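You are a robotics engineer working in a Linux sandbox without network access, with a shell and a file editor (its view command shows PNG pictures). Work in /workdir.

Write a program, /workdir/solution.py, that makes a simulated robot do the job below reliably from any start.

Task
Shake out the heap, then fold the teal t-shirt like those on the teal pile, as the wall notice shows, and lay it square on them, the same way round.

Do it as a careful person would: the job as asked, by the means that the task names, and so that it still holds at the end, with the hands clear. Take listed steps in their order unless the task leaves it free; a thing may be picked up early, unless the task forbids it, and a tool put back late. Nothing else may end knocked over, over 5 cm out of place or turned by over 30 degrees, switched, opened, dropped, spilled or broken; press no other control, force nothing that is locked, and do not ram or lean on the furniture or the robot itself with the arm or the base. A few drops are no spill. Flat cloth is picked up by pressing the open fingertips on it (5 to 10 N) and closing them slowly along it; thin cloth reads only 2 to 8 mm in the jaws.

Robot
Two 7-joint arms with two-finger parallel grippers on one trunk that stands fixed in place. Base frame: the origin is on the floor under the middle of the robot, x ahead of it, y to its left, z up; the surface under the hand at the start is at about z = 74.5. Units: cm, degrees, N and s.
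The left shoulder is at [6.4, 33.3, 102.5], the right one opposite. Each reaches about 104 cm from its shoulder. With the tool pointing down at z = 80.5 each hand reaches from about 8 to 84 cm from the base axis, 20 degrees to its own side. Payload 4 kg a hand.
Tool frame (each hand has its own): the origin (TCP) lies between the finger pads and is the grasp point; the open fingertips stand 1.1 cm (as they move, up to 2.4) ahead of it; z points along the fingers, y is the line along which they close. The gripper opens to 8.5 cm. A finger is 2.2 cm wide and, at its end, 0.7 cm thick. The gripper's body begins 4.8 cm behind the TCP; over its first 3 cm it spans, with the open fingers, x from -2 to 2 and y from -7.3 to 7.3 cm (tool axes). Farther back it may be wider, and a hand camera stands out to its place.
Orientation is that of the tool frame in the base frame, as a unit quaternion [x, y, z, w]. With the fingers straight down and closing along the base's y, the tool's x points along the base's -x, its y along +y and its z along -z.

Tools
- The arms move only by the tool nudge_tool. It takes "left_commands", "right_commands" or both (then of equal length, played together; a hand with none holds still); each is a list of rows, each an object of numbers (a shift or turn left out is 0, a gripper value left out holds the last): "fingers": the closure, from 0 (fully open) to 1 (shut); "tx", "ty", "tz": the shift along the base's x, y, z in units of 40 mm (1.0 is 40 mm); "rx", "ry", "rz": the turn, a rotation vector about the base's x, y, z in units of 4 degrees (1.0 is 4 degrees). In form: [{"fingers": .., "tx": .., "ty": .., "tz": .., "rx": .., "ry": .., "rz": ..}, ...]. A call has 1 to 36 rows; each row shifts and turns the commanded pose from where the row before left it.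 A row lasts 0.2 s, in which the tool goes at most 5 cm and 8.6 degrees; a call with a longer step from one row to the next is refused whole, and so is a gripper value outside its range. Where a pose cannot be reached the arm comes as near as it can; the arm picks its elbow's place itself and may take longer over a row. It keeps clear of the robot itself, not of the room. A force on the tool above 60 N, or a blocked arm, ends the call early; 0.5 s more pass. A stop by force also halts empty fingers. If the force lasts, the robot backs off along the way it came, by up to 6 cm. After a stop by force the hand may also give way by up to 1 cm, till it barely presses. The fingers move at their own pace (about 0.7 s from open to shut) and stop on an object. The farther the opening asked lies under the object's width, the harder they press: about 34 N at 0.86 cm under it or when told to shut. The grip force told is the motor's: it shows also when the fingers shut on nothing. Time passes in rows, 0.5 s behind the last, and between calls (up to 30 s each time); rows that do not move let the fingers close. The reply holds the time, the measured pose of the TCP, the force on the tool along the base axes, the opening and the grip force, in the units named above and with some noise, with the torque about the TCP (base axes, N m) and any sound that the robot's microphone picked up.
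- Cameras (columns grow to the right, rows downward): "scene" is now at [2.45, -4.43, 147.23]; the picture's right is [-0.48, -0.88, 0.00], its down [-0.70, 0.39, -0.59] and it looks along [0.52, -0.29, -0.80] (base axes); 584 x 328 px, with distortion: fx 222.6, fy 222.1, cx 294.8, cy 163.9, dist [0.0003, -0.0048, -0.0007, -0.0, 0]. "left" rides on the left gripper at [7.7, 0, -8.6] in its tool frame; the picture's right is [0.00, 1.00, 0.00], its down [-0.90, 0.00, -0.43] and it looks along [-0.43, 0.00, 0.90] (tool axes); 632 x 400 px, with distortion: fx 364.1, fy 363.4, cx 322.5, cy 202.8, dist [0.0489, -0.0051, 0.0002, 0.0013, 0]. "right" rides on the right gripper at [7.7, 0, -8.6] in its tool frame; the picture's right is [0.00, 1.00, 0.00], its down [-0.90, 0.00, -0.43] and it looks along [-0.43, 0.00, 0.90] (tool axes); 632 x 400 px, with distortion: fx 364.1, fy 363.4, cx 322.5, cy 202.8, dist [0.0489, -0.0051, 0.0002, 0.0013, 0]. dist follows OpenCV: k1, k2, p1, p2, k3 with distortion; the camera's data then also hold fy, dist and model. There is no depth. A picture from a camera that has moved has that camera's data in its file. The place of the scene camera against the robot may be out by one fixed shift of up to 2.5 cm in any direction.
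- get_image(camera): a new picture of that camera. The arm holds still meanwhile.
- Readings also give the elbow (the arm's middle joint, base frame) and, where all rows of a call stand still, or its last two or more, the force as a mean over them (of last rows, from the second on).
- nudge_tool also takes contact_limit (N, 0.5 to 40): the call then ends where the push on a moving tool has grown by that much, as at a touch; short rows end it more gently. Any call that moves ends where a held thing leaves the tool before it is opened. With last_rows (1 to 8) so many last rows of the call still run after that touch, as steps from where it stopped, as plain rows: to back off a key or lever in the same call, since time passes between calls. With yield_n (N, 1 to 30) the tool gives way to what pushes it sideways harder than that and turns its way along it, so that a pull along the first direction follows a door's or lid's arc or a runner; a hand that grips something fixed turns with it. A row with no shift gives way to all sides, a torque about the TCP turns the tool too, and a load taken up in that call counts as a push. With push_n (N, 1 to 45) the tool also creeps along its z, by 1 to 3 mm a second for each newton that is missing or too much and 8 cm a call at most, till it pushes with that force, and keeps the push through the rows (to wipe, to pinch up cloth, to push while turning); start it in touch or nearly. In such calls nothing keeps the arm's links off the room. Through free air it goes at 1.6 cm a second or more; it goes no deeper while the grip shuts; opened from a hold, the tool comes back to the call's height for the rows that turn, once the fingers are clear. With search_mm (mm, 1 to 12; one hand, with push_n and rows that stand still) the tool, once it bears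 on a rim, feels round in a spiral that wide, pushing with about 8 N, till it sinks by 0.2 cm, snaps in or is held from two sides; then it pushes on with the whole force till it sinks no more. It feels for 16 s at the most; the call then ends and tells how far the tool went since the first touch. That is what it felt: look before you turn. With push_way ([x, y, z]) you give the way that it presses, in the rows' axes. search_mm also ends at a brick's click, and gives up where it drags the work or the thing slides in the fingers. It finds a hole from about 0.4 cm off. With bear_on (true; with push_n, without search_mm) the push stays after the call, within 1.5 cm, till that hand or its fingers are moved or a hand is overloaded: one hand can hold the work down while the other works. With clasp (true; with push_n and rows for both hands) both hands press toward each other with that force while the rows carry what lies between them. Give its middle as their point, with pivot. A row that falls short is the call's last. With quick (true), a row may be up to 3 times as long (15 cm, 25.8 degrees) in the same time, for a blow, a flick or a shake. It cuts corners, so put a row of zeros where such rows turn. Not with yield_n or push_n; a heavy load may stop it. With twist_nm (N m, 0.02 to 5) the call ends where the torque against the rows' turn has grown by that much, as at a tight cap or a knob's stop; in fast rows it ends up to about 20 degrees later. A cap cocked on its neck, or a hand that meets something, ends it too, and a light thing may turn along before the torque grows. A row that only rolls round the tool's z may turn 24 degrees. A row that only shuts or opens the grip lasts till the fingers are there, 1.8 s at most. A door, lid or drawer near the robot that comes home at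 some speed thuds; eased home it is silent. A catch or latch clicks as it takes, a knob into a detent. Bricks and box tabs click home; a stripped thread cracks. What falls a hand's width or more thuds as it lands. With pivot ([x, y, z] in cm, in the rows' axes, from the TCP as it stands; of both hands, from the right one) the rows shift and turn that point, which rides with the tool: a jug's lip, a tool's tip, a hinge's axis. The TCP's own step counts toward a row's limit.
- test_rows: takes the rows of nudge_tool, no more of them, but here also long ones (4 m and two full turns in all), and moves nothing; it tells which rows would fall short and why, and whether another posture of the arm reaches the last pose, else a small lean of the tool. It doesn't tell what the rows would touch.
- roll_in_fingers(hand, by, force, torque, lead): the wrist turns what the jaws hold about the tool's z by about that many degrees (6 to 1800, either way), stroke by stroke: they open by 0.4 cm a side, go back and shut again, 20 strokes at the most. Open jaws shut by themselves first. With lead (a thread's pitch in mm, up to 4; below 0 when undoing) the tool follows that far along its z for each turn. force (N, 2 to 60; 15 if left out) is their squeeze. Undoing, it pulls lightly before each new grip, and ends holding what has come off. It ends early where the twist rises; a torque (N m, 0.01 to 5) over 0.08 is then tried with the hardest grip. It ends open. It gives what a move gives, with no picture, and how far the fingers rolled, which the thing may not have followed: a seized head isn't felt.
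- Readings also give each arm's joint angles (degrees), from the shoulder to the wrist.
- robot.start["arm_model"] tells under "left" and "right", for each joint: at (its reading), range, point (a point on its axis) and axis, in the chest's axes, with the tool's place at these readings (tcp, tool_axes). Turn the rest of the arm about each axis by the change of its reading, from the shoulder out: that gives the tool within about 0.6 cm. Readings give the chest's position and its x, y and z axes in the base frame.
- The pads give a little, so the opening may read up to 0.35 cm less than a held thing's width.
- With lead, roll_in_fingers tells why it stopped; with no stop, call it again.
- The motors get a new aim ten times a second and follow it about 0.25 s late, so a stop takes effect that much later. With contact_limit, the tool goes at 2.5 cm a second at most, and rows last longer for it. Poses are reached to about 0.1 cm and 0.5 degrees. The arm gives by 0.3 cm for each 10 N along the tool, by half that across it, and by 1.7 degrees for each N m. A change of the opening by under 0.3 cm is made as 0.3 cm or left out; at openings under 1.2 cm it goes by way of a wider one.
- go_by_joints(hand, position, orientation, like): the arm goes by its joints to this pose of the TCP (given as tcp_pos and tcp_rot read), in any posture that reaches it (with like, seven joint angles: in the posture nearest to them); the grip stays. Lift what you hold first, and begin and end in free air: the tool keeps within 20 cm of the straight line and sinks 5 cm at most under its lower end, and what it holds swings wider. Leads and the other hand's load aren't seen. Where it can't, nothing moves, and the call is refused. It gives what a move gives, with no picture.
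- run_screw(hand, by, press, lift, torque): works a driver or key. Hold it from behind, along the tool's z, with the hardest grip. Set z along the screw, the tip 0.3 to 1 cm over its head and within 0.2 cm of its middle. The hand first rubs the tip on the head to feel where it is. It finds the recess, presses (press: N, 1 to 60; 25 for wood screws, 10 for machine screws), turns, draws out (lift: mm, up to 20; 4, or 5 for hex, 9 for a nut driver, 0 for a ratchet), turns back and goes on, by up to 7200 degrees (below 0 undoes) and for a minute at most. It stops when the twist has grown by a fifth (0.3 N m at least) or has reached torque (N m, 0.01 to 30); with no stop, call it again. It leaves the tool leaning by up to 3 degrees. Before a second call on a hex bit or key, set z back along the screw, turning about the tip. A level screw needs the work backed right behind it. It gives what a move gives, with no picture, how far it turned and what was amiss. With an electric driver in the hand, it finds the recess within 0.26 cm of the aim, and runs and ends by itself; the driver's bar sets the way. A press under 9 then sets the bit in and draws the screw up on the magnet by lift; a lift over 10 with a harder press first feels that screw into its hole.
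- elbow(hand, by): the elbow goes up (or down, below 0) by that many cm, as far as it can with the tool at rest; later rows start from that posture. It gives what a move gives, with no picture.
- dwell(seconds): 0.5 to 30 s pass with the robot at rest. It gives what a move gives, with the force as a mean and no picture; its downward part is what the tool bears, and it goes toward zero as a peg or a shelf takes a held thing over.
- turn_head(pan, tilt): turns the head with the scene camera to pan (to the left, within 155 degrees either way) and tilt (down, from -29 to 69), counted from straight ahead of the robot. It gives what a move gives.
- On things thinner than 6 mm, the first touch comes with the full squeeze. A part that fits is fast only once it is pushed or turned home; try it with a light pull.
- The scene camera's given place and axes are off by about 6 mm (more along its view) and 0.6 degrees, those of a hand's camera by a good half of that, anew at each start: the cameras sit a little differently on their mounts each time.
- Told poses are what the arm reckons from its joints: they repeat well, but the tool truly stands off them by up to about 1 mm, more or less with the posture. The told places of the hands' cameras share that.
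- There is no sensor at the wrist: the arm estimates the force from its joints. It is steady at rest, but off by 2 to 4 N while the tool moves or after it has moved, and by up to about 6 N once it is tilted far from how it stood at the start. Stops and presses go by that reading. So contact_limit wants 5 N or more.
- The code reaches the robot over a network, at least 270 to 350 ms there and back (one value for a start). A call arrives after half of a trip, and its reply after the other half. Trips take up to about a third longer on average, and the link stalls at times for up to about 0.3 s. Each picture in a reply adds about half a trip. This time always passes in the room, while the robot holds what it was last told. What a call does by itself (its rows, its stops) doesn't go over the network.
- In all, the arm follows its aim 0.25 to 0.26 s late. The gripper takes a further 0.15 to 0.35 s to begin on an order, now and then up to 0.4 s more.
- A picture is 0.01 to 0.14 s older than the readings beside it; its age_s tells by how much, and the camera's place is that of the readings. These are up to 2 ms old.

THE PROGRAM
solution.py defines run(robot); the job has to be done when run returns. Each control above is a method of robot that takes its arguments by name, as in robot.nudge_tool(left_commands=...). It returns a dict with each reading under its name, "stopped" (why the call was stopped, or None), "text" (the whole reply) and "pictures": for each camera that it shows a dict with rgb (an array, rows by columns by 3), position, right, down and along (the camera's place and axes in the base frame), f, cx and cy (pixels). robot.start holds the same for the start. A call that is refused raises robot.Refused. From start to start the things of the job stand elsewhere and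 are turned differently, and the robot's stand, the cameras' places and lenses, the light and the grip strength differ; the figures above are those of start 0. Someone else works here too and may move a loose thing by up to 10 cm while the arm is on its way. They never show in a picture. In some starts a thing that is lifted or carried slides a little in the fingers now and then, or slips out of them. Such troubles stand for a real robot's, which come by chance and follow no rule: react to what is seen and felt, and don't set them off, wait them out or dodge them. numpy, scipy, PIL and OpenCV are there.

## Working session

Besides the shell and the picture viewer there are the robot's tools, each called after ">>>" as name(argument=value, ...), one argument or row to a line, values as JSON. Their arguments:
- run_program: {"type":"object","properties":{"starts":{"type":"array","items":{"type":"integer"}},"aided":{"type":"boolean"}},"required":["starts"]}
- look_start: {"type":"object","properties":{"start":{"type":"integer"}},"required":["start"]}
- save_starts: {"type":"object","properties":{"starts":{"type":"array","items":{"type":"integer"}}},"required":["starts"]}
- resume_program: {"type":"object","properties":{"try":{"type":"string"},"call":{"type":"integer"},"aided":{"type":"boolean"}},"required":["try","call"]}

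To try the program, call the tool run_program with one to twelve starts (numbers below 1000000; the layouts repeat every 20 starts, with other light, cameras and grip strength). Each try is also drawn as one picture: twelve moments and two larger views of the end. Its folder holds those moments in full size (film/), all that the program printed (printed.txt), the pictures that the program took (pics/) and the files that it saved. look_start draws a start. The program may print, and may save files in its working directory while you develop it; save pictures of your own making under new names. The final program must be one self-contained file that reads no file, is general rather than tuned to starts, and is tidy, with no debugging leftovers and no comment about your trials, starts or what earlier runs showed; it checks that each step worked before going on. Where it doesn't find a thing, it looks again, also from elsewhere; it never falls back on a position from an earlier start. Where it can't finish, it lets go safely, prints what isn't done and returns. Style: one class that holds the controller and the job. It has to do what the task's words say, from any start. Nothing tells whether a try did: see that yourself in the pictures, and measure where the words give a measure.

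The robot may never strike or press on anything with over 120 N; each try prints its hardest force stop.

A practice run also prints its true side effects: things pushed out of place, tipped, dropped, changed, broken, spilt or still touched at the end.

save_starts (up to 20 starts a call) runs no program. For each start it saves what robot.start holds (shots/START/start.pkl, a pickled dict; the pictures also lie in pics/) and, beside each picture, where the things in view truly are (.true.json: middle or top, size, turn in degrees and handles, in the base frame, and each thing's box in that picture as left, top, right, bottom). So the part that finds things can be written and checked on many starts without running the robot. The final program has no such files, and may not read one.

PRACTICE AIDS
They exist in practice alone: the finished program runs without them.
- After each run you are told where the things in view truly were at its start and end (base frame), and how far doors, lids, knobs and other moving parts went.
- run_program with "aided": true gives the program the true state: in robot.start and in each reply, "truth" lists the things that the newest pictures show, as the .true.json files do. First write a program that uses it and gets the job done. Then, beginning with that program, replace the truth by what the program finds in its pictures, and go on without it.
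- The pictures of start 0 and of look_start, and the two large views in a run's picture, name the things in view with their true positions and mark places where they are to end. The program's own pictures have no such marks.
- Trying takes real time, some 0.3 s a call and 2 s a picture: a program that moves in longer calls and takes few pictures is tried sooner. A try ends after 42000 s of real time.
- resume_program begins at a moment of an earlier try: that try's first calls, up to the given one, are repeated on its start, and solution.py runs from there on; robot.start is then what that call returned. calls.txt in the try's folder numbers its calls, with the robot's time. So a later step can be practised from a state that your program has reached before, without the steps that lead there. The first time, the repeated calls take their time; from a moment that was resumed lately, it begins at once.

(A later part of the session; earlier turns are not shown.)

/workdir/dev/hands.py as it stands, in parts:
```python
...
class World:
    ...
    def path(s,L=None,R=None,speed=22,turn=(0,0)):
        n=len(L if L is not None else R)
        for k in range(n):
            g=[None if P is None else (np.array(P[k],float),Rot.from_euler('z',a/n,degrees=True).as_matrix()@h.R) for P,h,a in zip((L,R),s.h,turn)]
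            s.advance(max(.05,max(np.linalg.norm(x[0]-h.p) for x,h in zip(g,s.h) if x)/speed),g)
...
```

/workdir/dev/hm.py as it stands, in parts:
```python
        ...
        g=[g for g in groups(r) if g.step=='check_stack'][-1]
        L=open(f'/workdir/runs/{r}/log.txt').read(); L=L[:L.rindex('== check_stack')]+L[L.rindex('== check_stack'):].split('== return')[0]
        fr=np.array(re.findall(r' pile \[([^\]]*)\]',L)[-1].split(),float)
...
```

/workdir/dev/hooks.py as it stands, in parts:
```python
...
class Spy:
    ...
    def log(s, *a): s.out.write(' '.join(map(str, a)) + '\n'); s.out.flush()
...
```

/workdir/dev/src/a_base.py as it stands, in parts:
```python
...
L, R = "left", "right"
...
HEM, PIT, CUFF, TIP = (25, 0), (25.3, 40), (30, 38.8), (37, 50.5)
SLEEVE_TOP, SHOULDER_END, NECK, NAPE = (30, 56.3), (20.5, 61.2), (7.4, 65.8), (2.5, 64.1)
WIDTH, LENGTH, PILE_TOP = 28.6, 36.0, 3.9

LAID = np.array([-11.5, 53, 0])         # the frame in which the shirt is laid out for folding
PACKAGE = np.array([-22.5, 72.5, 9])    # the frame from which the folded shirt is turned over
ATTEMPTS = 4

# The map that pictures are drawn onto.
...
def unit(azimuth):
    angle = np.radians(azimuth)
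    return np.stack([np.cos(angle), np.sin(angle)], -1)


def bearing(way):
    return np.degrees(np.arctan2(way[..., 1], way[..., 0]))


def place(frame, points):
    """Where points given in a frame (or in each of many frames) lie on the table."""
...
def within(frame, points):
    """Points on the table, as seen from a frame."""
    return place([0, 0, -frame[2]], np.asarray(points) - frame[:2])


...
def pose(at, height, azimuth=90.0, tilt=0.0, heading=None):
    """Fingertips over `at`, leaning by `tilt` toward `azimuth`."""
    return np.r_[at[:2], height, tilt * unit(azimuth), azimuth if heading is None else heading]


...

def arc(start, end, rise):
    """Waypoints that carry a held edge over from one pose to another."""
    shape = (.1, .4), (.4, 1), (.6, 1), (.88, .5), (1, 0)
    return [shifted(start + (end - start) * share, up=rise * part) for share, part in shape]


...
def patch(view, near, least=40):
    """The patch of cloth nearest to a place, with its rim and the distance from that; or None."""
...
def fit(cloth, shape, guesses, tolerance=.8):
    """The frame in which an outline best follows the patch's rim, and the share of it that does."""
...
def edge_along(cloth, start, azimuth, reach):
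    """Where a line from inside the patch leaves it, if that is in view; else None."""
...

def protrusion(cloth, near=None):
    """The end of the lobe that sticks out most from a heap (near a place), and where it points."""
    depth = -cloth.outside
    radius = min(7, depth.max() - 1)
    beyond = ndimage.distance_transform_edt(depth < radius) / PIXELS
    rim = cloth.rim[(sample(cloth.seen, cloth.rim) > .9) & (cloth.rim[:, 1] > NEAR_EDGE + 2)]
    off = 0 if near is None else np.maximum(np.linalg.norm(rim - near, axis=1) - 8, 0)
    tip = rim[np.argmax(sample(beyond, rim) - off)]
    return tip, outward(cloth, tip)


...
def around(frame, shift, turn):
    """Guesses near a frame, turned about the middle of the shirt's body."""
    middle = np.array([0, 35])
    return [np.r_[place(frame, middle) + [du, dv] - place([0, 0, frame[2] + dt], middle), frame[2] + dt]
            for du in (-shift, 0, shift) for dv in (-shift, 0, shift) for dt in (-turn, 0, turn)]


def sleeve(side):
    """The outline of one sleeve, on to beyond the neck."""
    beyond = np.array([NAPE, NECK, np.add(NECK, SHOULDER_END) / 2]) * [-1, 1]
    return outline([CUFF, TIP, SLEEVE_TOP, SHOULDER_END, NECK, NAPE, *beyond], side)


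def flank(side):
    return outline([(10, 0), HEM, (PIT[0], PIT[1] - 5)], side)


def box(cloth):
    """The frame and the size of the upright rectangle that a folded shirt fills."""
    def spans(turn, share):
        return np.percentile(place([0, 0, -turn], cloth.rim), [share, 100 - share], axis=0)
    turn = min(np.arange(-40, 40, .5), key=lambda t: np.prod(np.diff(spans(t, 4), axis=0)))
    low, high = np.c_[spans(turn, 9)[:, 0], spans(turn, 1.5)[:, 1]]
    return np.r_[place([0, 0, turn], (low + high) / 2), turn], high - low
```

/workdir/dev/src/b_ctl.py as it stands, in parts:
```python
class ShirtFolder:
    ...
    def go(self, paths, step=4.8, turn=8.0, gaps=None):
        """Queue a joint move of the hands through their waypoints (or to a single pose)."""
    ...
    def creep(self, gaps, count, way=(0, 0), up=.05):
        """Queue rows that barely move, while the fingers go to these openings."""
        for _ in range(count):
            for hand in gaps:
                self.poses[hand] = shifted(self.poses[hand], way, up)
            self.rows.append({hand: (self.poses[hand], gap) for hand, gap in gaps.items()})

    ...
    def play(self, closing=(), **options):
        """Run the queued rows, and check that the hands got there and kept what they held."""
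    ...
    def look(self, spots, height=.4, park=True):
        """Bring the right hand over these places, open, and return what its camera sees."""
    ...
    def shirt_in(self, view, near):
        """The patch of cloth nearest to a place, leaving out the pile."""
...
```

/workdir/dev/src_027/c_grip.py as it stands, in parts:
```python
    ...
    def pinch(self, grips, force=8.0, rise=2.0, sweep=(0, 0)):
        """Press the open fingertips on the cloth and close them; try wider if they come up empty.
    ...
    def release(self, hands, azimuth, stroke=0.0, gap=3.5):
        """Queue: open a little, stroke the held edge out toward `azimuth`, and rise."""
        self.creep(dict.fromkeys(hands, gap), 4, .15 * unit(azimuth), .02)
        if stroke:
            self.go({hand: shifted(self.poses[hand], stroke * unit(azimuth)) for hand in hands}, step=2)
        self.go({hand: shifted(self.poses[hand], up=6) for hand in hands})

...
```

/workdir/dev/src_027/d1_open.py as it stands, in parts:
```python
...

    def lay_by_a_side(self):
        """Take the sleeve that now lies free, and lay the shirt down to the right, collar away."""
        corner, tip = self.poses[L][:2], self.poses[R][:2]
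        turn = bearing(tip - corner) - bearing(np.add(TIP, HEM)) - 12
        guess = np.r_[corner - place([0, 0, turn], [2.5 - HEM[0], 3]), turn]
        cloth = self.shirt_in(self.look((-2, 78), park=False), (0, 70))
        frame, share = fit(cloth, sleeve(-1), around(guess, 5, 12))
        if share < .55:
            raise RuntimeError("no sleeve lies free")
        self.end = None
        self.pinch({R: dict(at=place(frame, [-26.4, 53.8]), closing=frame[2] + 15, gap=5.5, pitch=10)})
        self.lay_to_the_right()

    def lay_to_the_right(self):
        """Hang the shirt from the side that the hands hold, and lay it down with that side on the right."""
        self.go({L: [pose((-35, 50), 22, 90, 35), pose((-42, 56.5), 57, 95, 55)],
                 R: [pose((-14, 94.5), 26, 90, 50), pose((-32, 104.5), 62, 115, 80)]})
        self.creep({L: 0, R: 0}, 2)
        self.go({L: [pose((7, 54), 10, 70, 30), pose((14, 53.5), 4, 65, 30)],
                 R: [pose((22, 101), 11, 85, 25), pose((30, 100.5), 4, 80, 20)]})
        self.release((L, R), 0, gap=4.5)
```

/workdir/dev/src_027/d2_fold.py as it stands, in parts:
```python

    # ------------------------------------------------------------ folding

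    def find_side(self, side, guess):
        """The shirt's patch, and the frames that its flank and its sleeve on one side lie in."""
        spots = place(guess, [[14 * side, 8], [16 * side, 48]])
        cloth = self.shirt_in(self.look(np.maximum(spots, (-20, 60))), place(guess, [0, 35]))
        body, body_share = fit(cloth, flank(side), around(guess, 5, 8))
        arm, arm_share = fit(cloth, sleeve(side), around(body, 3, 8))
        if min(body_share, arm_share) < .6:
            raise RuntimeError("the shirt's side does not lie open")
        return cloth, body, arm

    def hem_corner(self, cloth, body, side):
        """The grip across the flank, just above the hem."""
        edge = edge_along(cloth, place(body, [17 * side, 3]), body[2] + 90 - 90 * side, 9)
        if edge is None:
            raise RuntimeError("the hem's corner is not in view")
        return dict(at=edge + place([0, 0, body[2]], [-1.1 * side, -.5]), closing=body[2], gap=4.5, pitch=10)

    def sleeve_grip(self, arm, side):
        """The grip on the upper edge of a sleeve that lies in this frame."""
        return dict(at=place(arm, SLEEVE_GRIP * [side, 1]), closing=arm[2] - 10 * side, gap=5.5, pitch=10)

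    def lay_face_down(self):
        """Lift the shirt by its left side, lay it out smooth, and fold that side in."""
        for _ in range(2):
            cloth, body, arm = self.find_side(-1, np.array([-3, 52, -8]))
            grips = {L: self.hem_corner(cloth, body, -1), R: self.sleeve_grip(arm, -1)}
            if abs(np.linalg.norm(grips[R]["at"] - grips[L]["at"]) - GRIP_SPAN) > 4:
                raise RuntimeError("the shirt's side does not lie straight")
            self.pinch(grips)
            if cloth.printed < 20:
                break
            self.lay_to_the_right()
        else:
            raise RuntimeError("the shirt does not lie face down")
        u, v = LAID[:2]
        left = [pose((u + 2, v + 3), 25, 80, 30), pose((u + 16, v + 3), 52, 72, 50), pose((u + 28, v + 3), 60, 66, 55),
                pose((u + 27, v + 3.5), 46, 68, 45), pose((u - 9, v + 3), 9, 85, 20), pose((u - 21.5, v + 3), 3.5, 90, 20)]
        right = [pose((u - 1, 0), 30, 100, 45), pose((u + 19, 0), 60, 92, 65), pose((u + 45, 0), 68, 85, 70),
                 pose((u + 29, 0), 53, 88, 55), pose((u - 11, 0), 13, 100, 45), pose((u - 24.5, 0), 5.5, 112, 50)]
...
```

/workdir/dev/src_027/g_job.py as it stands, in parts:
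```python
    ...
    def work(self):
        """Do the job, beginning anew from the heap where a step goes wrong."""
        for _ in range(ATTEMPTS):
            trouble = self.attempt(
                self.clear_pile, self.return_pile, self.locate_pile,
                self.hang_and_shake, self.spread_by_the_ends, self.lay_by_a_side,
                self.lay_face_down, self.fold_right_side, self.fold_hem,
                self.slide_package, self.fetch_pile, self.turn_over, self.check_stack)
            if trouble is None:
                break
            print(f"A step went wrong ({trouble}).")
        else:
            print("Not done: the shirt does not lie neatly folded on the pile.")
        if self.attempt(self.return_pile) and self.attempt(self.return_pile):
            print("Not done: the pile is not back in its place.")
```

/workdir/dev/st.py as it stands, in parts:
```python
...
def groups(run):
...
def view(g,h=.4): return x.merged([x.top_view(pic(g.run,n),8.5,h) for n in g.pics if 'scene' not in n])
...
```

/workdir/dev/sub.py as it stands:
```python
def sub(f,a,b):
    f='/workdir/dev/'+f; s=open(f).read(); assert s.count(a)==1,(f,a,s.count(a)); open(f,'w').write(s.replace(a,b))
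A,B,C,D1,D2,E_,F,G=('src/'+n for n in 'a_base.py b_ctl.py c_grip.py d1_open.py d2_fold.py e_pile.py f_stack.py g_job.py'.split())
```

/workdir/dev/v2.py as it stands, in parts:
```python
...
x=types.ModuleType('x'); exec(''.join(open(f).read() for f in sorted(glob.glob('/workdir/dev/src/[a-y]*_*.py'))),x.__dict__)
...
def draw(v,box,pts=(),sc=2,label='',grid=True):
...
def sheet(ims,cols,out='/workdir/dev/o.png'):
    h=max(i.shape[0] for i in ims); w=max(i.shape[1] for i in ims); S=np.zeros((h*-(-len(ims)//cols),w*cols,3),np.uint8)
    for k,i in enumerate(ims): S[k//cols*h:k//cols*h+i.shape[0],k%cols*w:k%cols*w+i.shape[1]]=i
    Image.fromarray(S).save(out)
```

```bash
cd /workdir/dev; cat st.py; cat t1.py; cat t2.py; cat hands.py | head -90; ls /workdir /workdir/tries 2>/dev/null | head -60
```

```text
"""st.py: groups of pictures per step.  groups(run) -> list of (step, attempt, [file numbers], lines)"""
from v2 import *
import re
def groups(run):
    fs=sorted(f for f in glob.glob(f'/workdir/runs/{run}/pics/*.png') if not os.path.basename(f).startswith('000'))
    out=[];k=0;step=None;att=0;cur=None
    for l in open(f'/workdir/runs/{run}/log.txt'):
        if l.startswith('== '):
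            step=l.split()[1]; cur=None
            if step=='hang_and_shake': att+=1
        elif re.match(r'#\d+ pic',l):
            if k>=len(fs): break
            n=os.path.basename(fs[k])[:-4];k+=1
            if cur is None: cur=types.SimpleNamespace(step=step,att=att,pics=[],fits=[],lines=[],grips=[],run=run); out.append(cur)
            cur.pics.append(n); cur.lines.append(l)
        elif l.startswith('   fit') or l.startswith('   box'):
            if out: out[-1].fits.append(l.strip())
        elif l.startswith('   grips'):
            if out: out[-1].grips+= [g[1] for g in eval(l[9:])]
            cur=None
        elif 'pinch' in l or 'push' in l: cur=None
    return out
def view(g,h=.4): return x.merged([x.top_view(pic(g.run,n),8.5,h) for n in g.pics if 'scene' not in n])
def frames(g): return [np.array(re.search(r'\[([^\]]*)\]',f).group(1).split(),float) for f in g.fits]
from st import *
step=sys.argv[1]; runs=sys.argv[2:]; ims=[]
for r in runs:
    for g in groups(r):
        if g.step==step:
            side=-1 if step!='fold_right_side' else 1
            pts=[]
            F=frames(g)
            if step in('lay_face_down','fold_right_side') and len(F)>=2: pts=[x.place(F[0],x.flank(side)[0]),x.place(F[1],x.sleeve(side)[0])]
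            if step=='lay_by_a_side' and F: pts=[x.place(F[0],x.sleeve(-1)[0])]
            if g.grips: pts.append(np.array(g.grips))
            ims.append(draw(view(g),(-48,48,40,120),pts,sc=1,label=f"{r[9:]}.{g.att} "+' '.join(f.split()[-1] for f in g.fits)))
sheet(ims[int(os.environ.get('A',0)):int(os.environ.get('B',20))],4); print(len(ims))
from st import *
runs=sys.argv[1:]; ims=[]
for r in runs:
    G=groups(r); row=[]
    for g in G:
        if g.step=='fold_hem': row.append(draw(view(g,.8),(-36,14,42,120),[np.array(g.grips)] if g.grips else [],sc=1.25,label=f"{r[9:]}.{g.att} "+' '.join(f.split(']')[1] for f in g.fits)))
        if g.step=='slide_package': row.append(draw(view(g,1),(-36,14,42,120),sc=1.25,label=' '.join(f.split(']')[1] for f in g.fits)))
    ims+=row+[row[0]*0]*(2-len(row))
sheet(ims,6)
"""Gripper model on top of my cloth simulator (table frame, z from the table top)."""
from cloth import *
from scipy.spatial.transform import Rotation as Rot
def down(close,tilt=0,az=0):
    """tool frame: fingers closing along azimuth close"""
    a=np.radians(close); y=np.array([np.cos(a),np.sin(a),0]); z=np.array([0,0,-1.]); R=np.c_[np.cross(y,z),y,z]
    b=np.radians(az); return Rot.from_rotvec(np.radians(tilt)*np.array([np.sin(b),-np.cos(b),0])).as_matrix()@R
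def tip_ahead(gap): return 2.4-1.3*(gap/8.5)**2.6
class Hand:
    def __init__(s,cl):
        s.c=cl; s.p=np.array([0,0,200.]); s.R=down(0); s.gap=8.5; s.aim=8.5; s.ids=np.zeros(0,int); s.loc=np.zeros((0,3)); s.state='open'; s.read=8.5; s.layers=0; s.depth=99
    def local(s): return (s.c.X-s.p)@s.R
    def drop(s):
        c=s.c; c.w[s.ids]=1; had=len(s.ids); s.ids=np.zeros(0,int); s.state='open'; c.still=0
        if had:
            v=c.v.copy(); near=np.r_[np.linalg.norm(c.X-s.p,axis=1)<9,np.zeros(c.N-c.n,bool)]
            for i in range(14): c.v[:]=0; c.step(1 if i<8 else 2)
            c.v[:]=v*~near
    def fingers(s,dt):
        c=s.c
        if s.aim>s.gap+1e-6:
            if len(s.ids): s.drop()
            s.gap=min(s.aim,s.gap+12*dt); s.read=s.gap; s.state='open'
        elif s.aim<s.gap-1e-6 and s.state!='held':
            g=max(s.aim,s.gap-6*dt); tz=tip_ahead(s.gap)
            if s.state=='open':
                L=s.local(); pad=(np.abs(L[:,0])<1.1+.42*c.h)&(L[:,2]<tz+.7+1.1*abs(s.R[2,0]))&(L[:,2]>-4)&(c.w[:c.n]>0)
                if (pad&(np.abs(L[:,1])<s.gap/2+1.2)).any():
                    i=np.nonzero(pad&(np.abs(np.abs(L[:,1])-s.gap/2-.35)<.5*c.h)&(L[:,2]>tz-3))[0]
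                    s.ids=i; s.loc=L[i].copy(); s.sg=np.sign(L[i,1]); c.w[i]=0; s.state='closing'; s.z0=c.X[i,2].copy(); s.g0=s.gap
                    s.mid=np.nonzero(pad&(np.abs(L[:,1])<s.gap/2)&(c.w[:c.n]>0))[0]
            if s.state=='closing':
                c.still=0; y=s.loc[:,1]-s.sg*(s.gap-g)/2; s.loc[:,1]=s.sg*np.maximum(s.sg*y,.3+.8*(s.z0-.1).clip(0,1.2))
                L=(c.X[s.mid]-s.p)@s.R; over=L[:,1]-L[:,1].clip(-g/2-.2,g/2+.2)
                c.v[:,s.mid]+=(-s.R[:,1][:,None]*over*(9000*dt)+np.array([0,0,2200*dt])[:,None]).astype(F)
                if g<.9:
                    L=s.local(); i=np.union1d(s.ids,s.mid[np.abs(L[s.mid,1])<1.3]); i=i[(L[i,2]<tz+1.2)]
                    c.w[s.ids]=1; s.ids=i; s.loc=L[i].copy(); c.w[i]=0; s.state='held' if len(i) else 'open'
                    s.read=min(2.5,.14+.018*len(i)*(c.h/1.9)**2); s.gap=g=s.read
            if s.state!='held': s.gap=s.read=g
    def drive(s,p,R,dt):
        s.p,s.R=p,R
        if len(s.ids):
            T=s.loc@R.T+p
            if s.state=='closing': T[:,2]=s.z0
            T[:,2]=np.maximum(T[:,2],.1); s.c.v[:,s.ids]=((T-s.c.X[s.ids])/dt).T
class World:
    def __init__(s,**kw):
        s.c=Cloth(**kw); s.h=[Hand(s.c),Hand(s.c)]; s.t=0; s.awake=0; s.on_frame=None; s.ft=0
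    def advance(s,T,goal=None):
        """goal: per hand (p,R) or None"""
        c=s.c; goal=goal or [None,None]; A=[]
        for h,g in zip(s.h,goal):
            g=g or (h.p,h.R); A.append((h.p.copy(),h.R.copy(),np.asarray(g[0],float),Rot.from_matrix(g[1]@h.R.T).as_rotvec()))
            if len(h.ids) and (np.abs(A[-1][2]-h.p).max()>1e-3 or np.abs(A[-1][3]).max()>1e-4): c.still=0
        t=0
        while t<T-1e-9:
            sleep=c.still>.25
            if sleep: dt=min(.02,T-t)
            else:
                k=c.plan(); dt=k*c.dt
            t+=dt; f=min(1,t/T)
            for h,(p0,R0,p1,w) in zip(s.h,A):
                h.fingers(dt); th=np.linalg.norm(w)*f; R=R0
                if th>1e-9:
                    a=w*f/th; K=np.array([[0,-a[2],a[1]],[a[2],0,-a[0]],[-a[1],a[0],0]]); R=(np.eye(3)+np.sin(th)*K+(1-np.cos(th))*K@K)@R0
                h.drive(p0+(p1-p0)*f,R,dt)
            if not sleep:
                c.step(k); s.awake+=dt
                moving=any(len(h.ids) and (h.state=='closing' or np.abs(a[2]-a[0]).max()>1e-3) for h,a in zip(s.h,A))
                c.still=c.still+dt if not moving and np.percentile(np.abs(c.v[:,:c.n:7]).max(0),97)<.7 else 0
                if c.still>.25: c.v[:]=0
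        s.t+=t
    # direct helpers for strategy tests
    def pinch(s,spots,gap=4.5):
        for h,q in zip(s.h,spots):
            if q is None: continue
            h.drop(); h.gap=h.aim=gap; h.R=down(q[2]); h.p=np.array([q[0],q[1],(q[3] if len(q)>3 else 0)+2.3]); h.aim=0
        s.advance(gap/6+.1)
    def path(s,L=None,R=None,speed=22,turn=(0,0)):
        n=len(L if L is not None else R)
        for k in range(n):
            g=[None if P is None else (np.array(P[k],float),Rot.from_euler('z',a/n,degrees=True).as_matrix()@h.R) for P,h,a in zip((L,R),s.h,turn)]
            s.advance(max(.05,max(np.linalg.norm(x[0]-h.p) for x,h in zip(g,s.h) if x)/speed),g)
    def release(s,which=(0,1),wait=.8):
        s.advance(.3)
        for k in which: s.h[k].aim=5
        s.advance(wait)
    def at(s,px,py): return s.c.X[s.c.near(px,py)].astype(float)
def crossings(c):
/workdir:
dev
pics
runs
shots
solution.py
start0
```

```bash
cd /workdir/dev; cat > /tmp/e1.py <<'EOF'
import sys; sys.path.insert(0,'/workdir/dev')
from sub import *
sub(A,"from scipy.spatial.transform import Rotation\n","from scipy.spatial.transform import Rotation\nfrom scipy.stats import siegelslopes\n")
sub(A,"LAID = np.array([-11.5, 53, 0])         # the frame in which the shirt is laid out for folding\n",
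"""STRIP = 27.8                            # the width with the sides in; the last fold spreads it

OPENED = np.array([-3, 53, -6])         # the frame in which the shirt is laid out to be looked over
LAID = np.array([-10.5, 53, 0])         # the frame in which it is laid out for folding
""")
sub(A,"WIDTH, LENGTH, PILE_TOP = 28.6, 36.0, 3.9\n\n","WIDTH, LENGTH, PILE_TOP = 28.6, 36.0, 3.9\n")
sub(A,"def protrusion(cloth, near=None):",'''def fold_line(cloth, frame, side, stations):
    """The frame along a long edge of the patch, and how far anything sticks out beyond it."""
    edge = [edge_along(cloth, place(frame, [0, y]), frame[2] + 90 - 90 * side, 45) for y in stations]
    edge = [point for point in edge if point is not None]
    if len(edge) < len(stations) / 2:
        raise RuntimeError("the shirt's edge is not in view")
    across, along = within(frame, edge).T
    slope, offset = siegelslopes(across, along)
    line = np.r_[place(frame, [offset, 0]), frame[2] - np.degrees(np.arctan(slope))]
    return line, np.max(side * within(line, edge)[:, 0])


def protrusion(cloth, near=None):''')
sub(A,"def arc(start, end, rise):",'''def abreast(near, far, span):
    """The far hand's poses, each moved along v until it is `span` from the near hand's."""
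    near, far = np.array(near), np.array(far)
    far[:, 1] = near[:, 1] + np.sqrt(span ** 2 - (far[:, 0] - near[:, 0]) ** 2 - (far[:, 2] - near[:, 2]) ** 2)
    return {L: near, R: far}


def arc(start, end, rise):''')
s=open('/workdir/dev/'+D1).read()
s=s[:s.index('    def lay_by_a_side')]+'''    def lay_by_a_side(self):
        """Take the sleeve that now lies free, and lay the shirt down to the right, collar away."""
        held, dropped = self.poses[L][:2], self.poses[R][:2]
        way, diagonal = bearing(dropped - held), bearing(np.add(TIP, HEM))
        cloth = self.shirt_in(self.look((-2, 78), park=False), (0, 70))
        fits = []
        for side, end in ((-1, HEM), (1, TIP)):         # the left hand has a corner of the hem, or a sleeve
            turn = way + side * (diagonal + 12)
            guess = np.r_[held - place([0, 0, turn], [2.5 - end[0], end[1]]), turn]
            fits.append(fit(cloth, sleeve(side), around(guess, 5, 12)))
        (frame, share), (_, mirrored) = fits
        if share < max(.5, mirrored):
            self.end = cloth.rim[np.argmax(cloth.rim @ unit(way + 90))]
            raise RuntimeError("no sleeve lies free beside the corner that is held")
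        self.end = None
        self.pinch({R: sleeve_top(frame, -1)})
        self.lay_to_the_right()

    def lay_to_the_right(self):
        """Hang the shirt from the side that the hands hold, and lay it down with that side on the right."""
        self.go(abreast([pose((-30, 55), 24, 90, 35), pose((-40, 56), 59, 95, 55)],
                        [pose((-16, 0), 30, 92, 50), pose((-28, 0), 67, 112, 80)], 51.5))
        self.creep({L: 0, R: 0}, 2)
        self.go(abreast([pose((9, 55.5), 10, 70, 30), pose((16, 55.5), 4, 65, 30)],
                        [pose((28, 0), 11, 85, 25), pose((34, 0), 4, 80, 20)], 52))
        self.release((L, R), 0, gap=4.5)
'''
open('/workdir/dev/'+D1,'w').write(s)
sub(A,"def box(cloth):",'''def sleeve_top(frame, side):
    """The grip on the upper edge of a sleeve that lies in this frame."""
    return dict(at=place(frame, [26.4 * side, 54.5]), closing=frame[2] - 15 * side, gap=5.5, pitch=10)


def box(cloth):''')
s=open('/workdir/dev/'+D2).read()
s='''
    # ------------------------------------------------------------ folding

    def find_side(self, side, guess):
        """One side of the shirt: its frames, the grips on its hem and its sleeve, and if it lies flat."""
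        spots = place(guess, [[14 * side, 8], [0, 30], [20 * side, 50]])
        cloth = self.shirt_in(self.look(np.maximum(spots, (-20, 60))), place(guess, [0, 35]))
        body, body_share = fit(cloth, flank(side), around(guess, 5, 8))
        arm, arm_share = fit(cloth, sleeve(side), around(body, 3, 8))
        out = body[2] + 90 - 90 * side
        corner = edge_along(cloth, place(body, [17 * side, 3]), out, 11)
        off = np.linalg.norm(cloth.rim - place(arm, np.multiply(TIP, [side, 1])), axis=1)
        if min(body_share, arm_share) < .4 or corner is None:
            raise RuntimeError("the shirt does not lie open")
        tip = cloth.rim[np.argmax(cloth.rim @ unit(out) - 2 * np.maximum(off - 5, 0))]
        grips = {hand: dict(at=at, closing=body[2], gap=4.5, pitch=10) for hand, at in
                 ((L, corner - 1.1 * unit(out) - .5 * unit(body[2] + 90)), (R, tip - TIP_BITE * unit(out)))}
        flat = min(body_share, arm_share) > .65 and off.min() < 2 and abs(np.linalg.norm(tip - corner) - 49) < 3.5
        return SimpleNamespace(cloth=cloth, body=body, arm=arm, grips=grips, flat=flat, side=side)

    def fold_sides(self):
        """Lay the shirt out until it lies flat and face down, and fold both sides in."""
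        for _ in range(LAYS):
            found = self.find_side(-1, OPENED)
            if found.cloth.printed < 20:
                guess = found.body
                if found.flat:
                    self.fold_left_side(found)
                    guess = LAID
                right = self.find_side(1, guess)
                if found.flat and right.flat and self.fold_right_side(right):
                    return
                found = right
            self.pinch({L: found.grips[L], R: sleeve_top(found.arm, found.side)})
            self.lay_to_the_right()
        raise RuntimeError("the shirt does not come to lie flat")

    def fold_left_side(self, found):
        """Lift the shirt by its left side, lay it out smooth, and fold that side in."""
        self.pinch(found.grips)
        u, v = LAID[:2] + (0, 3)
        self.go(abreast([pose((u + 2, v), 25, 80, 30), pose((u + 16, v), 52, 72, 50), pose((u + 27, v), 60, 66, 55),
                         pose((u + 26.5, v), 46, 68, 45), pose((u - 9, v), 9, 85, 20), pose((u - 19.5, v), 3.5, 90, 20)],
                        [pose((u - 8, 0), 32, 100, 45), pose((u + 19, 0), 67, 92, 65), pose((u + 43, 0), 75, 85, 70),
                         pose((u + 28, 0), 60, 88, 55), pose((u - 11, 0), 21, 100, 45), pose((u - 28.5, 0), 12, 112, 50)], 49.8))
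        self.play()
        ends = abreast([pose((u - 11, v), SIDE_Z[0], 90, 15)], [pose((u + 2, 0), SIDE_Z[1], 98, 40)], 49.5)
        self.go({hand: arc(self.poses[hand], ends[hand][0], rise) for hand, rise in ((L, 2), (R, 5))}, step=3.5)
        self.release((L, R), 0, stroke=SIDE_STROKE, gap=SIDE_OPEN)

    def fold_right_side(self, found):
        """Fold the other side in along the first fold, if that one is straight and well placed."""
        line, bulge = fold_line(found.cloth, found.body, -1, np.arange(4, 57, 2))
        middle = within(line, [found.body[:2], place(found.arm, [0, NAPE[1]])])[:, 0]
        if bulge > 2 or np.abs(middle - STRIP / 2).max() > 3:
            return False
        self.pinch(found.grips, rise=1.5)
        paths = {}
        for hand, height, rise in ((L, SIDE_Z[0], 3), (R, SIDE_Z[1], 8)):
            across, along = within(line, found.grips[hand]["at"])
            end = np.r_[place(line, [2 * (STRIP + 1) - across, along]), height, self.poses[hand][3:]]
            paths[hand] = arc(self.poses[hand], end, rise)
        self.go(paths, step=3.5)
        self.release((L, R), line[2] + 180, stroke=SIDE_STROKE, gap=SIDE_OPEN)
        return True

    def fold_hem(self):
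        """Draw the shirt nearer by its hem, and lay the hem up to the shoulders."""
        cloth = self.shirt_in(self.look(place(LAID, [[0, 50], [0, 30], [0, 10]]), .8), place(LAID, [0, 33]))
        frame, size = box(cloth)
        frame[:2] = place(frame, [0, -size[1] / 2])
        lines, bulges = zip(*(fold_line(cloth, frame, side, np.arange(4, 57, 2)) for side in (-1, 1)))
        widths = within(lines[0], place(lines[1], [[0, 4], [0, 56]]))[:, 0]
        if np.abs(widths - STRIP).max() > 3 or max(bulges) > 2.5 or abs(size[1] - NECK[1]) > 4:
            raise RuntimeError("the sides are not folded in neatly")
        turn, grips = np.mean(lines, 0)[2], {}
        for hand, line, side in zip((L, R), lines, (-1, 1)):
            edge = edge_along(cloth, place(line, [-2 * side, 6]), turn - 90, 10)
            if edge is None:
                raise RuntimeError("the hem is not in view")
            grips[hand] = dict(at=edge + .6 * unit(turn + 90), closing=turn + 90, gap=4, scoop=6, firm=True, heading=180)
        self.pinch(grips)
        paths, up = {}, unit(turn + 90) / unit(turn + 90)[1]
        for hand, side in ((L, -1), (R, 1)):
            at = grips[hand]["at"] + .3 * side * unit(turn)
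            paths[hand] = [pose(at + (v - at[1]) * up, height, heading=self.poses[hand][5])
                           for v, height in ((43, 9), (29.5, 23), (46, 25), (61, 16), (HEM_END, HEM_HEIGHT))]
        paths[R][-1][4] = -20
        self.go(paths, step=4)
        self.release((L, R), turn + 90, stroke=HEM_STROKE, gap=HEM_OPEN)
'''
open('/workdir/dev/'+D2,'w').write(s)
sub(G,"self.lay_face_down, self.fold_right_side, self.fold_hem,","self.fold_sides, self.fold_hem,")
sub(A,"ATTEMPTS = 4\n","""ATTEMPTS, LAYS = 4, 5

SIDE_Z, SIDE_STROKE, SIDE_OPEN, TIP_BITE = (2., 2.8), 4.5, 2.2, 1.
HEM_END, HEM_HEIGHT, HEM_STROKE, HEM_OPEN = 73.7, 3, 3.5, 2.2
FLIP_GRIP, FLIP_SWEEP = {L: (5.5, 2.35, 18), R: (5.5, 2.35, 18)}, 0
FLIP_NEAR, FLIP_HEIGHT, FLIP_INSET, FLIP_STROKE, FLIP_OPEN = 4, 6.8, 2.5, 5.5, 2
""")
EOF
python3 /tmp/e1.py; cat v2.py; cat > /tmp/f1.py <<'EOF'
import sys; sys.path.insert(0,'/workdir/dev')
from st import *
runs=sorted(os.path.relpath(os.path.dirname(f),'/workdir/runs') for f in glob.glob('/workdir/runs/027*/log.txt')+glob.glob('/workdir/runs/027*/*/log.txt')); print(runs)
EOF
python3 /tmp/f1.py
```

```text
"""viewer for the final-style code: from v2 import *; x = module of src/*"""
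import glob,json,types,os,sys
import numpy as np,cv2
from PIL import Image
x=types.ModuleType('x'); exec(''.join(open(f).read() for f in sorted(glob.glob('/workdir/dev/src/[a-y]*_*.py'))),x.__dict__)
np.set_printoptions(precision=1,suppress=True,linewidth=170)
def pic(run,n):
    f=glob.glob(f'/workdir/runs/{run}/pics/{n:03d}_*.png') if isinstance(n,int) else [f'/workdir/runs/{run}/pics/{n}.png']
    p=json.load(open(f[0][:-4]+'.json')); p['rgb']=np.array(Image.open(f[0]).convert('RGB')); return p
def draw(v,box,pts=(),sc=2,label='',grid=True):
    im=np.where(v.seen[...,None],v.rgb,v.rgb*.4); im=(255*(im/255)**.75).clip(0,255).astype(np.uint8)
    c=lambda p:(np.asarray(p)-x.MAP_CORNER)*x.PIXELS
    (a,b),(d,e)=c((box[0],box[2])).astype(int),c((box[1],box[3])).astype(int); im=cv2.resize(im[b:e,a:d],None,fx=sc,fy=sc,interpolation=cv2.INTER_CUBIC)[::-1].copy()
    q=lambda p:(int((p[0]-box[0])*4*sc+sc/2),int(im.shape[0]-(p[1]-box[2])*4*sc-sc/2))
    if grid:
        for u in range(-60,100,10): cv2.line(im,q((u,box[2])),q((u,box[2]+1)),(0,0,0)); cv2.putText(im,str(u),q((u,box[2]+1)),0,.35,(0,0,0))
        for w in range(40,121,10): cv2.line(im,q((box[0],w)),q((box[0]+1,w)),(0,0,0)); cv2.putText(im,str(w),q((box[0]+1,w)),0,.35,(0,0,0))
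    for k,P in enumerate(pts):
        P=np.atleast_2d(P)
        for p in P: cv2.circle(im,q(p),1 if len(P)>8 else 3,[(255,0,0),(255,255,0),(255,0,255),(255,255,255)][k%4],-1)
    cv2.putText(im,label,(30,12),0,.45,(0,0,160)); return im
def sheet(ims,cols,out='/workdir/dev/o.png'):
    h=max(i.shape[0] for i in ims); w=max(i.shape[1] for i in ims); S=np.zeros((h*-(-len(ims)//cols),w*cols,3),np.uint8)
    for k,i in enumerate(ims): S[k//cols*h:k//cols*h+i.shape[0],k%cols*w:k%cols*w+i.shape[1]]=i
    Image.fromarray(S).save(out)
['027_start10', '027_start11', '027_start12', '027_start13', '027_start14', '027_start15', '027_start4', '027_start5', '027_start6', '027_start7', '027_start8', '027_start9']
```

```bash
cd /workdir/dev; cat > p1.py <<'EOF'
from st import *
ims=[]
for n in range(4,16):
    r=f'027_start{n}'; log=open(f'/workdir/runs/{r}/log.txt').read().split('== ')
    ends=[]
    for i,b in enumerate(log):
        if b.startswith('lay_by_a_side'):
            l=[l for l in log[i-1].split('\n') if ' L[' in l and ' R[' in l]
            t=b.split('\n')[1]; 
            Lp=np.array(re.search(r' L\[([^\]]*)\]',t).group(1).split(),float)[:2]; ends.append(Lp)
    k=0
    for g in groups(r):
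        if g.step!='lay_by_a_side': continue
        held=ends[k]; k+=1; v=view(g); c=x.patch(v,(0,70))
        dropped=c.rim[np.argmax(c.rim[:,0]*(c.rim[:,0]<50))]; dropped=np.array([dropped[0],58.])
        way,diag=x.bearing(dropped-held),x.bearing(np.add(x.TIP,x.HEM)); fits=[]
        for side,end in ((-1,x.HEM),(1,x.TIP)):
            turn=way+side*(diag+12); guess=np.r_[held-x.place([0,0,turn],[2.5-end[0],end[1]]),turn]
            fits.append(x.fit(c,x.sleeve(side),x.around(guess,5,12)))
        ims.append(draw(v,(-42,52,42,112),[x.place(fits[0][0],x.sleeve(-1)[0]),x.place(fits[1][0],x.sleeve(1)[0]),x.sleeve_top(fits[0][0],-1)['at']],sc=.85,label=f'{n}.{g.att} {fits[0][1]:.2f} {fits[1][1]:.2f}'))
sheet(ims,5); print(len(ims))
EOF
python3 p1.py
```

```text
27
```

View /workdir/dev/o.png

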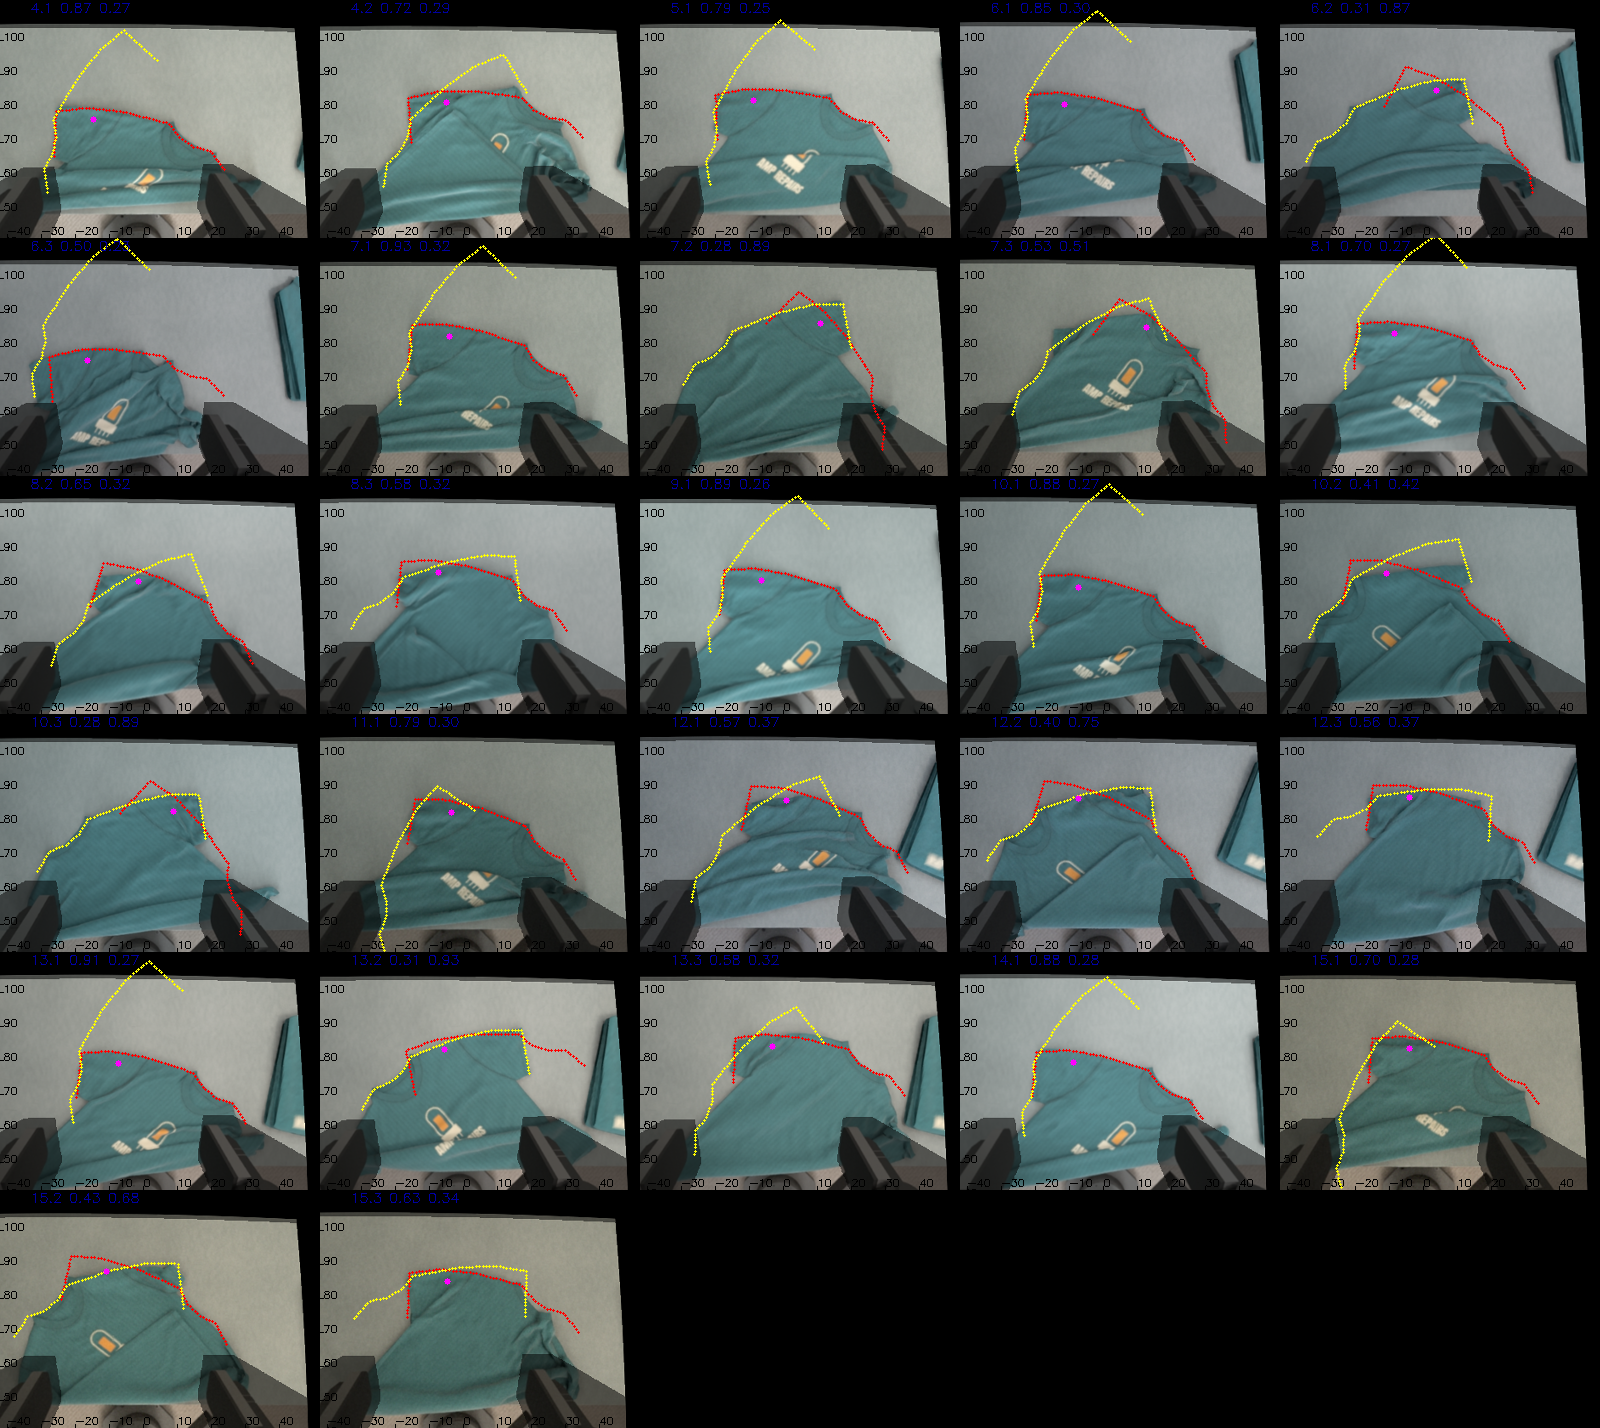

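```bash
cd /workdir/dev; python3 -c "
from sub import *
sub(A,'[26.4 * side, 54.5]','[29 * side, 53.3]')"; cat > p2.py <<'EOF'
from st import *
step,side=sys.argv[1],int(sys.argv[2]); runs=sys.argv[3:]; ims=[]
for r in runs:
    for g in groups(r):
        if g.step!=step: continue
        v=view(g); f=object.__new__(x.ShirtFolder); f.pile=np.array([66,76,0.]); f.look=lambda *a,**k:v
        fits=[]; o=x.fit
        def w(*a,**k): q=o(*a,**k); fits.append(q); return q
        x.fit=w
        try:
            s=f.find_side(side,x.OPENED if side<0 else np.array([-11.5,53,0])); lab=f'{"FLAT" if s.flat else "no"} {np.linalg.norm(s.grips["left"]["at"]-s.grips["right"]["at"]):.0f} p{s.cloth.printed:.0f}'; pts=[np.array([q['at'] for q in s.grips.values()]+[x.sleeve_top(s.arm,side)['at']])]
            if side>0:
                line,b=x.fold_line(s.cloth,s.body,-1,np.arange(4,57,2)); lab+=f' b{b:.1f} {x.within(line,[s.body[:2],x.place(s.arm,[0,64])])[:,0]}'
        except RuntimeError as e: lab='ERR'; pts=[]
        x.fit=o
        ims.append(draw(v,(-48,48,40,120),[x.place(fits[0][0],x.flank(side)[0]),x.place(fits[1][0],x.sleeve(side)[0])]+pts,sc=.8,label=f'{r[9:]}.{g.att} {fits[0][1]:.2f} {fits[1][1]:.2f} {lab}'))
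sheet(ims[:int(os.environ.get('N',30))],5); print(len(ims))
EOF
N=20 python3 p2.py lay_face_down -1 027_start{4..15}
```

```text
24
```

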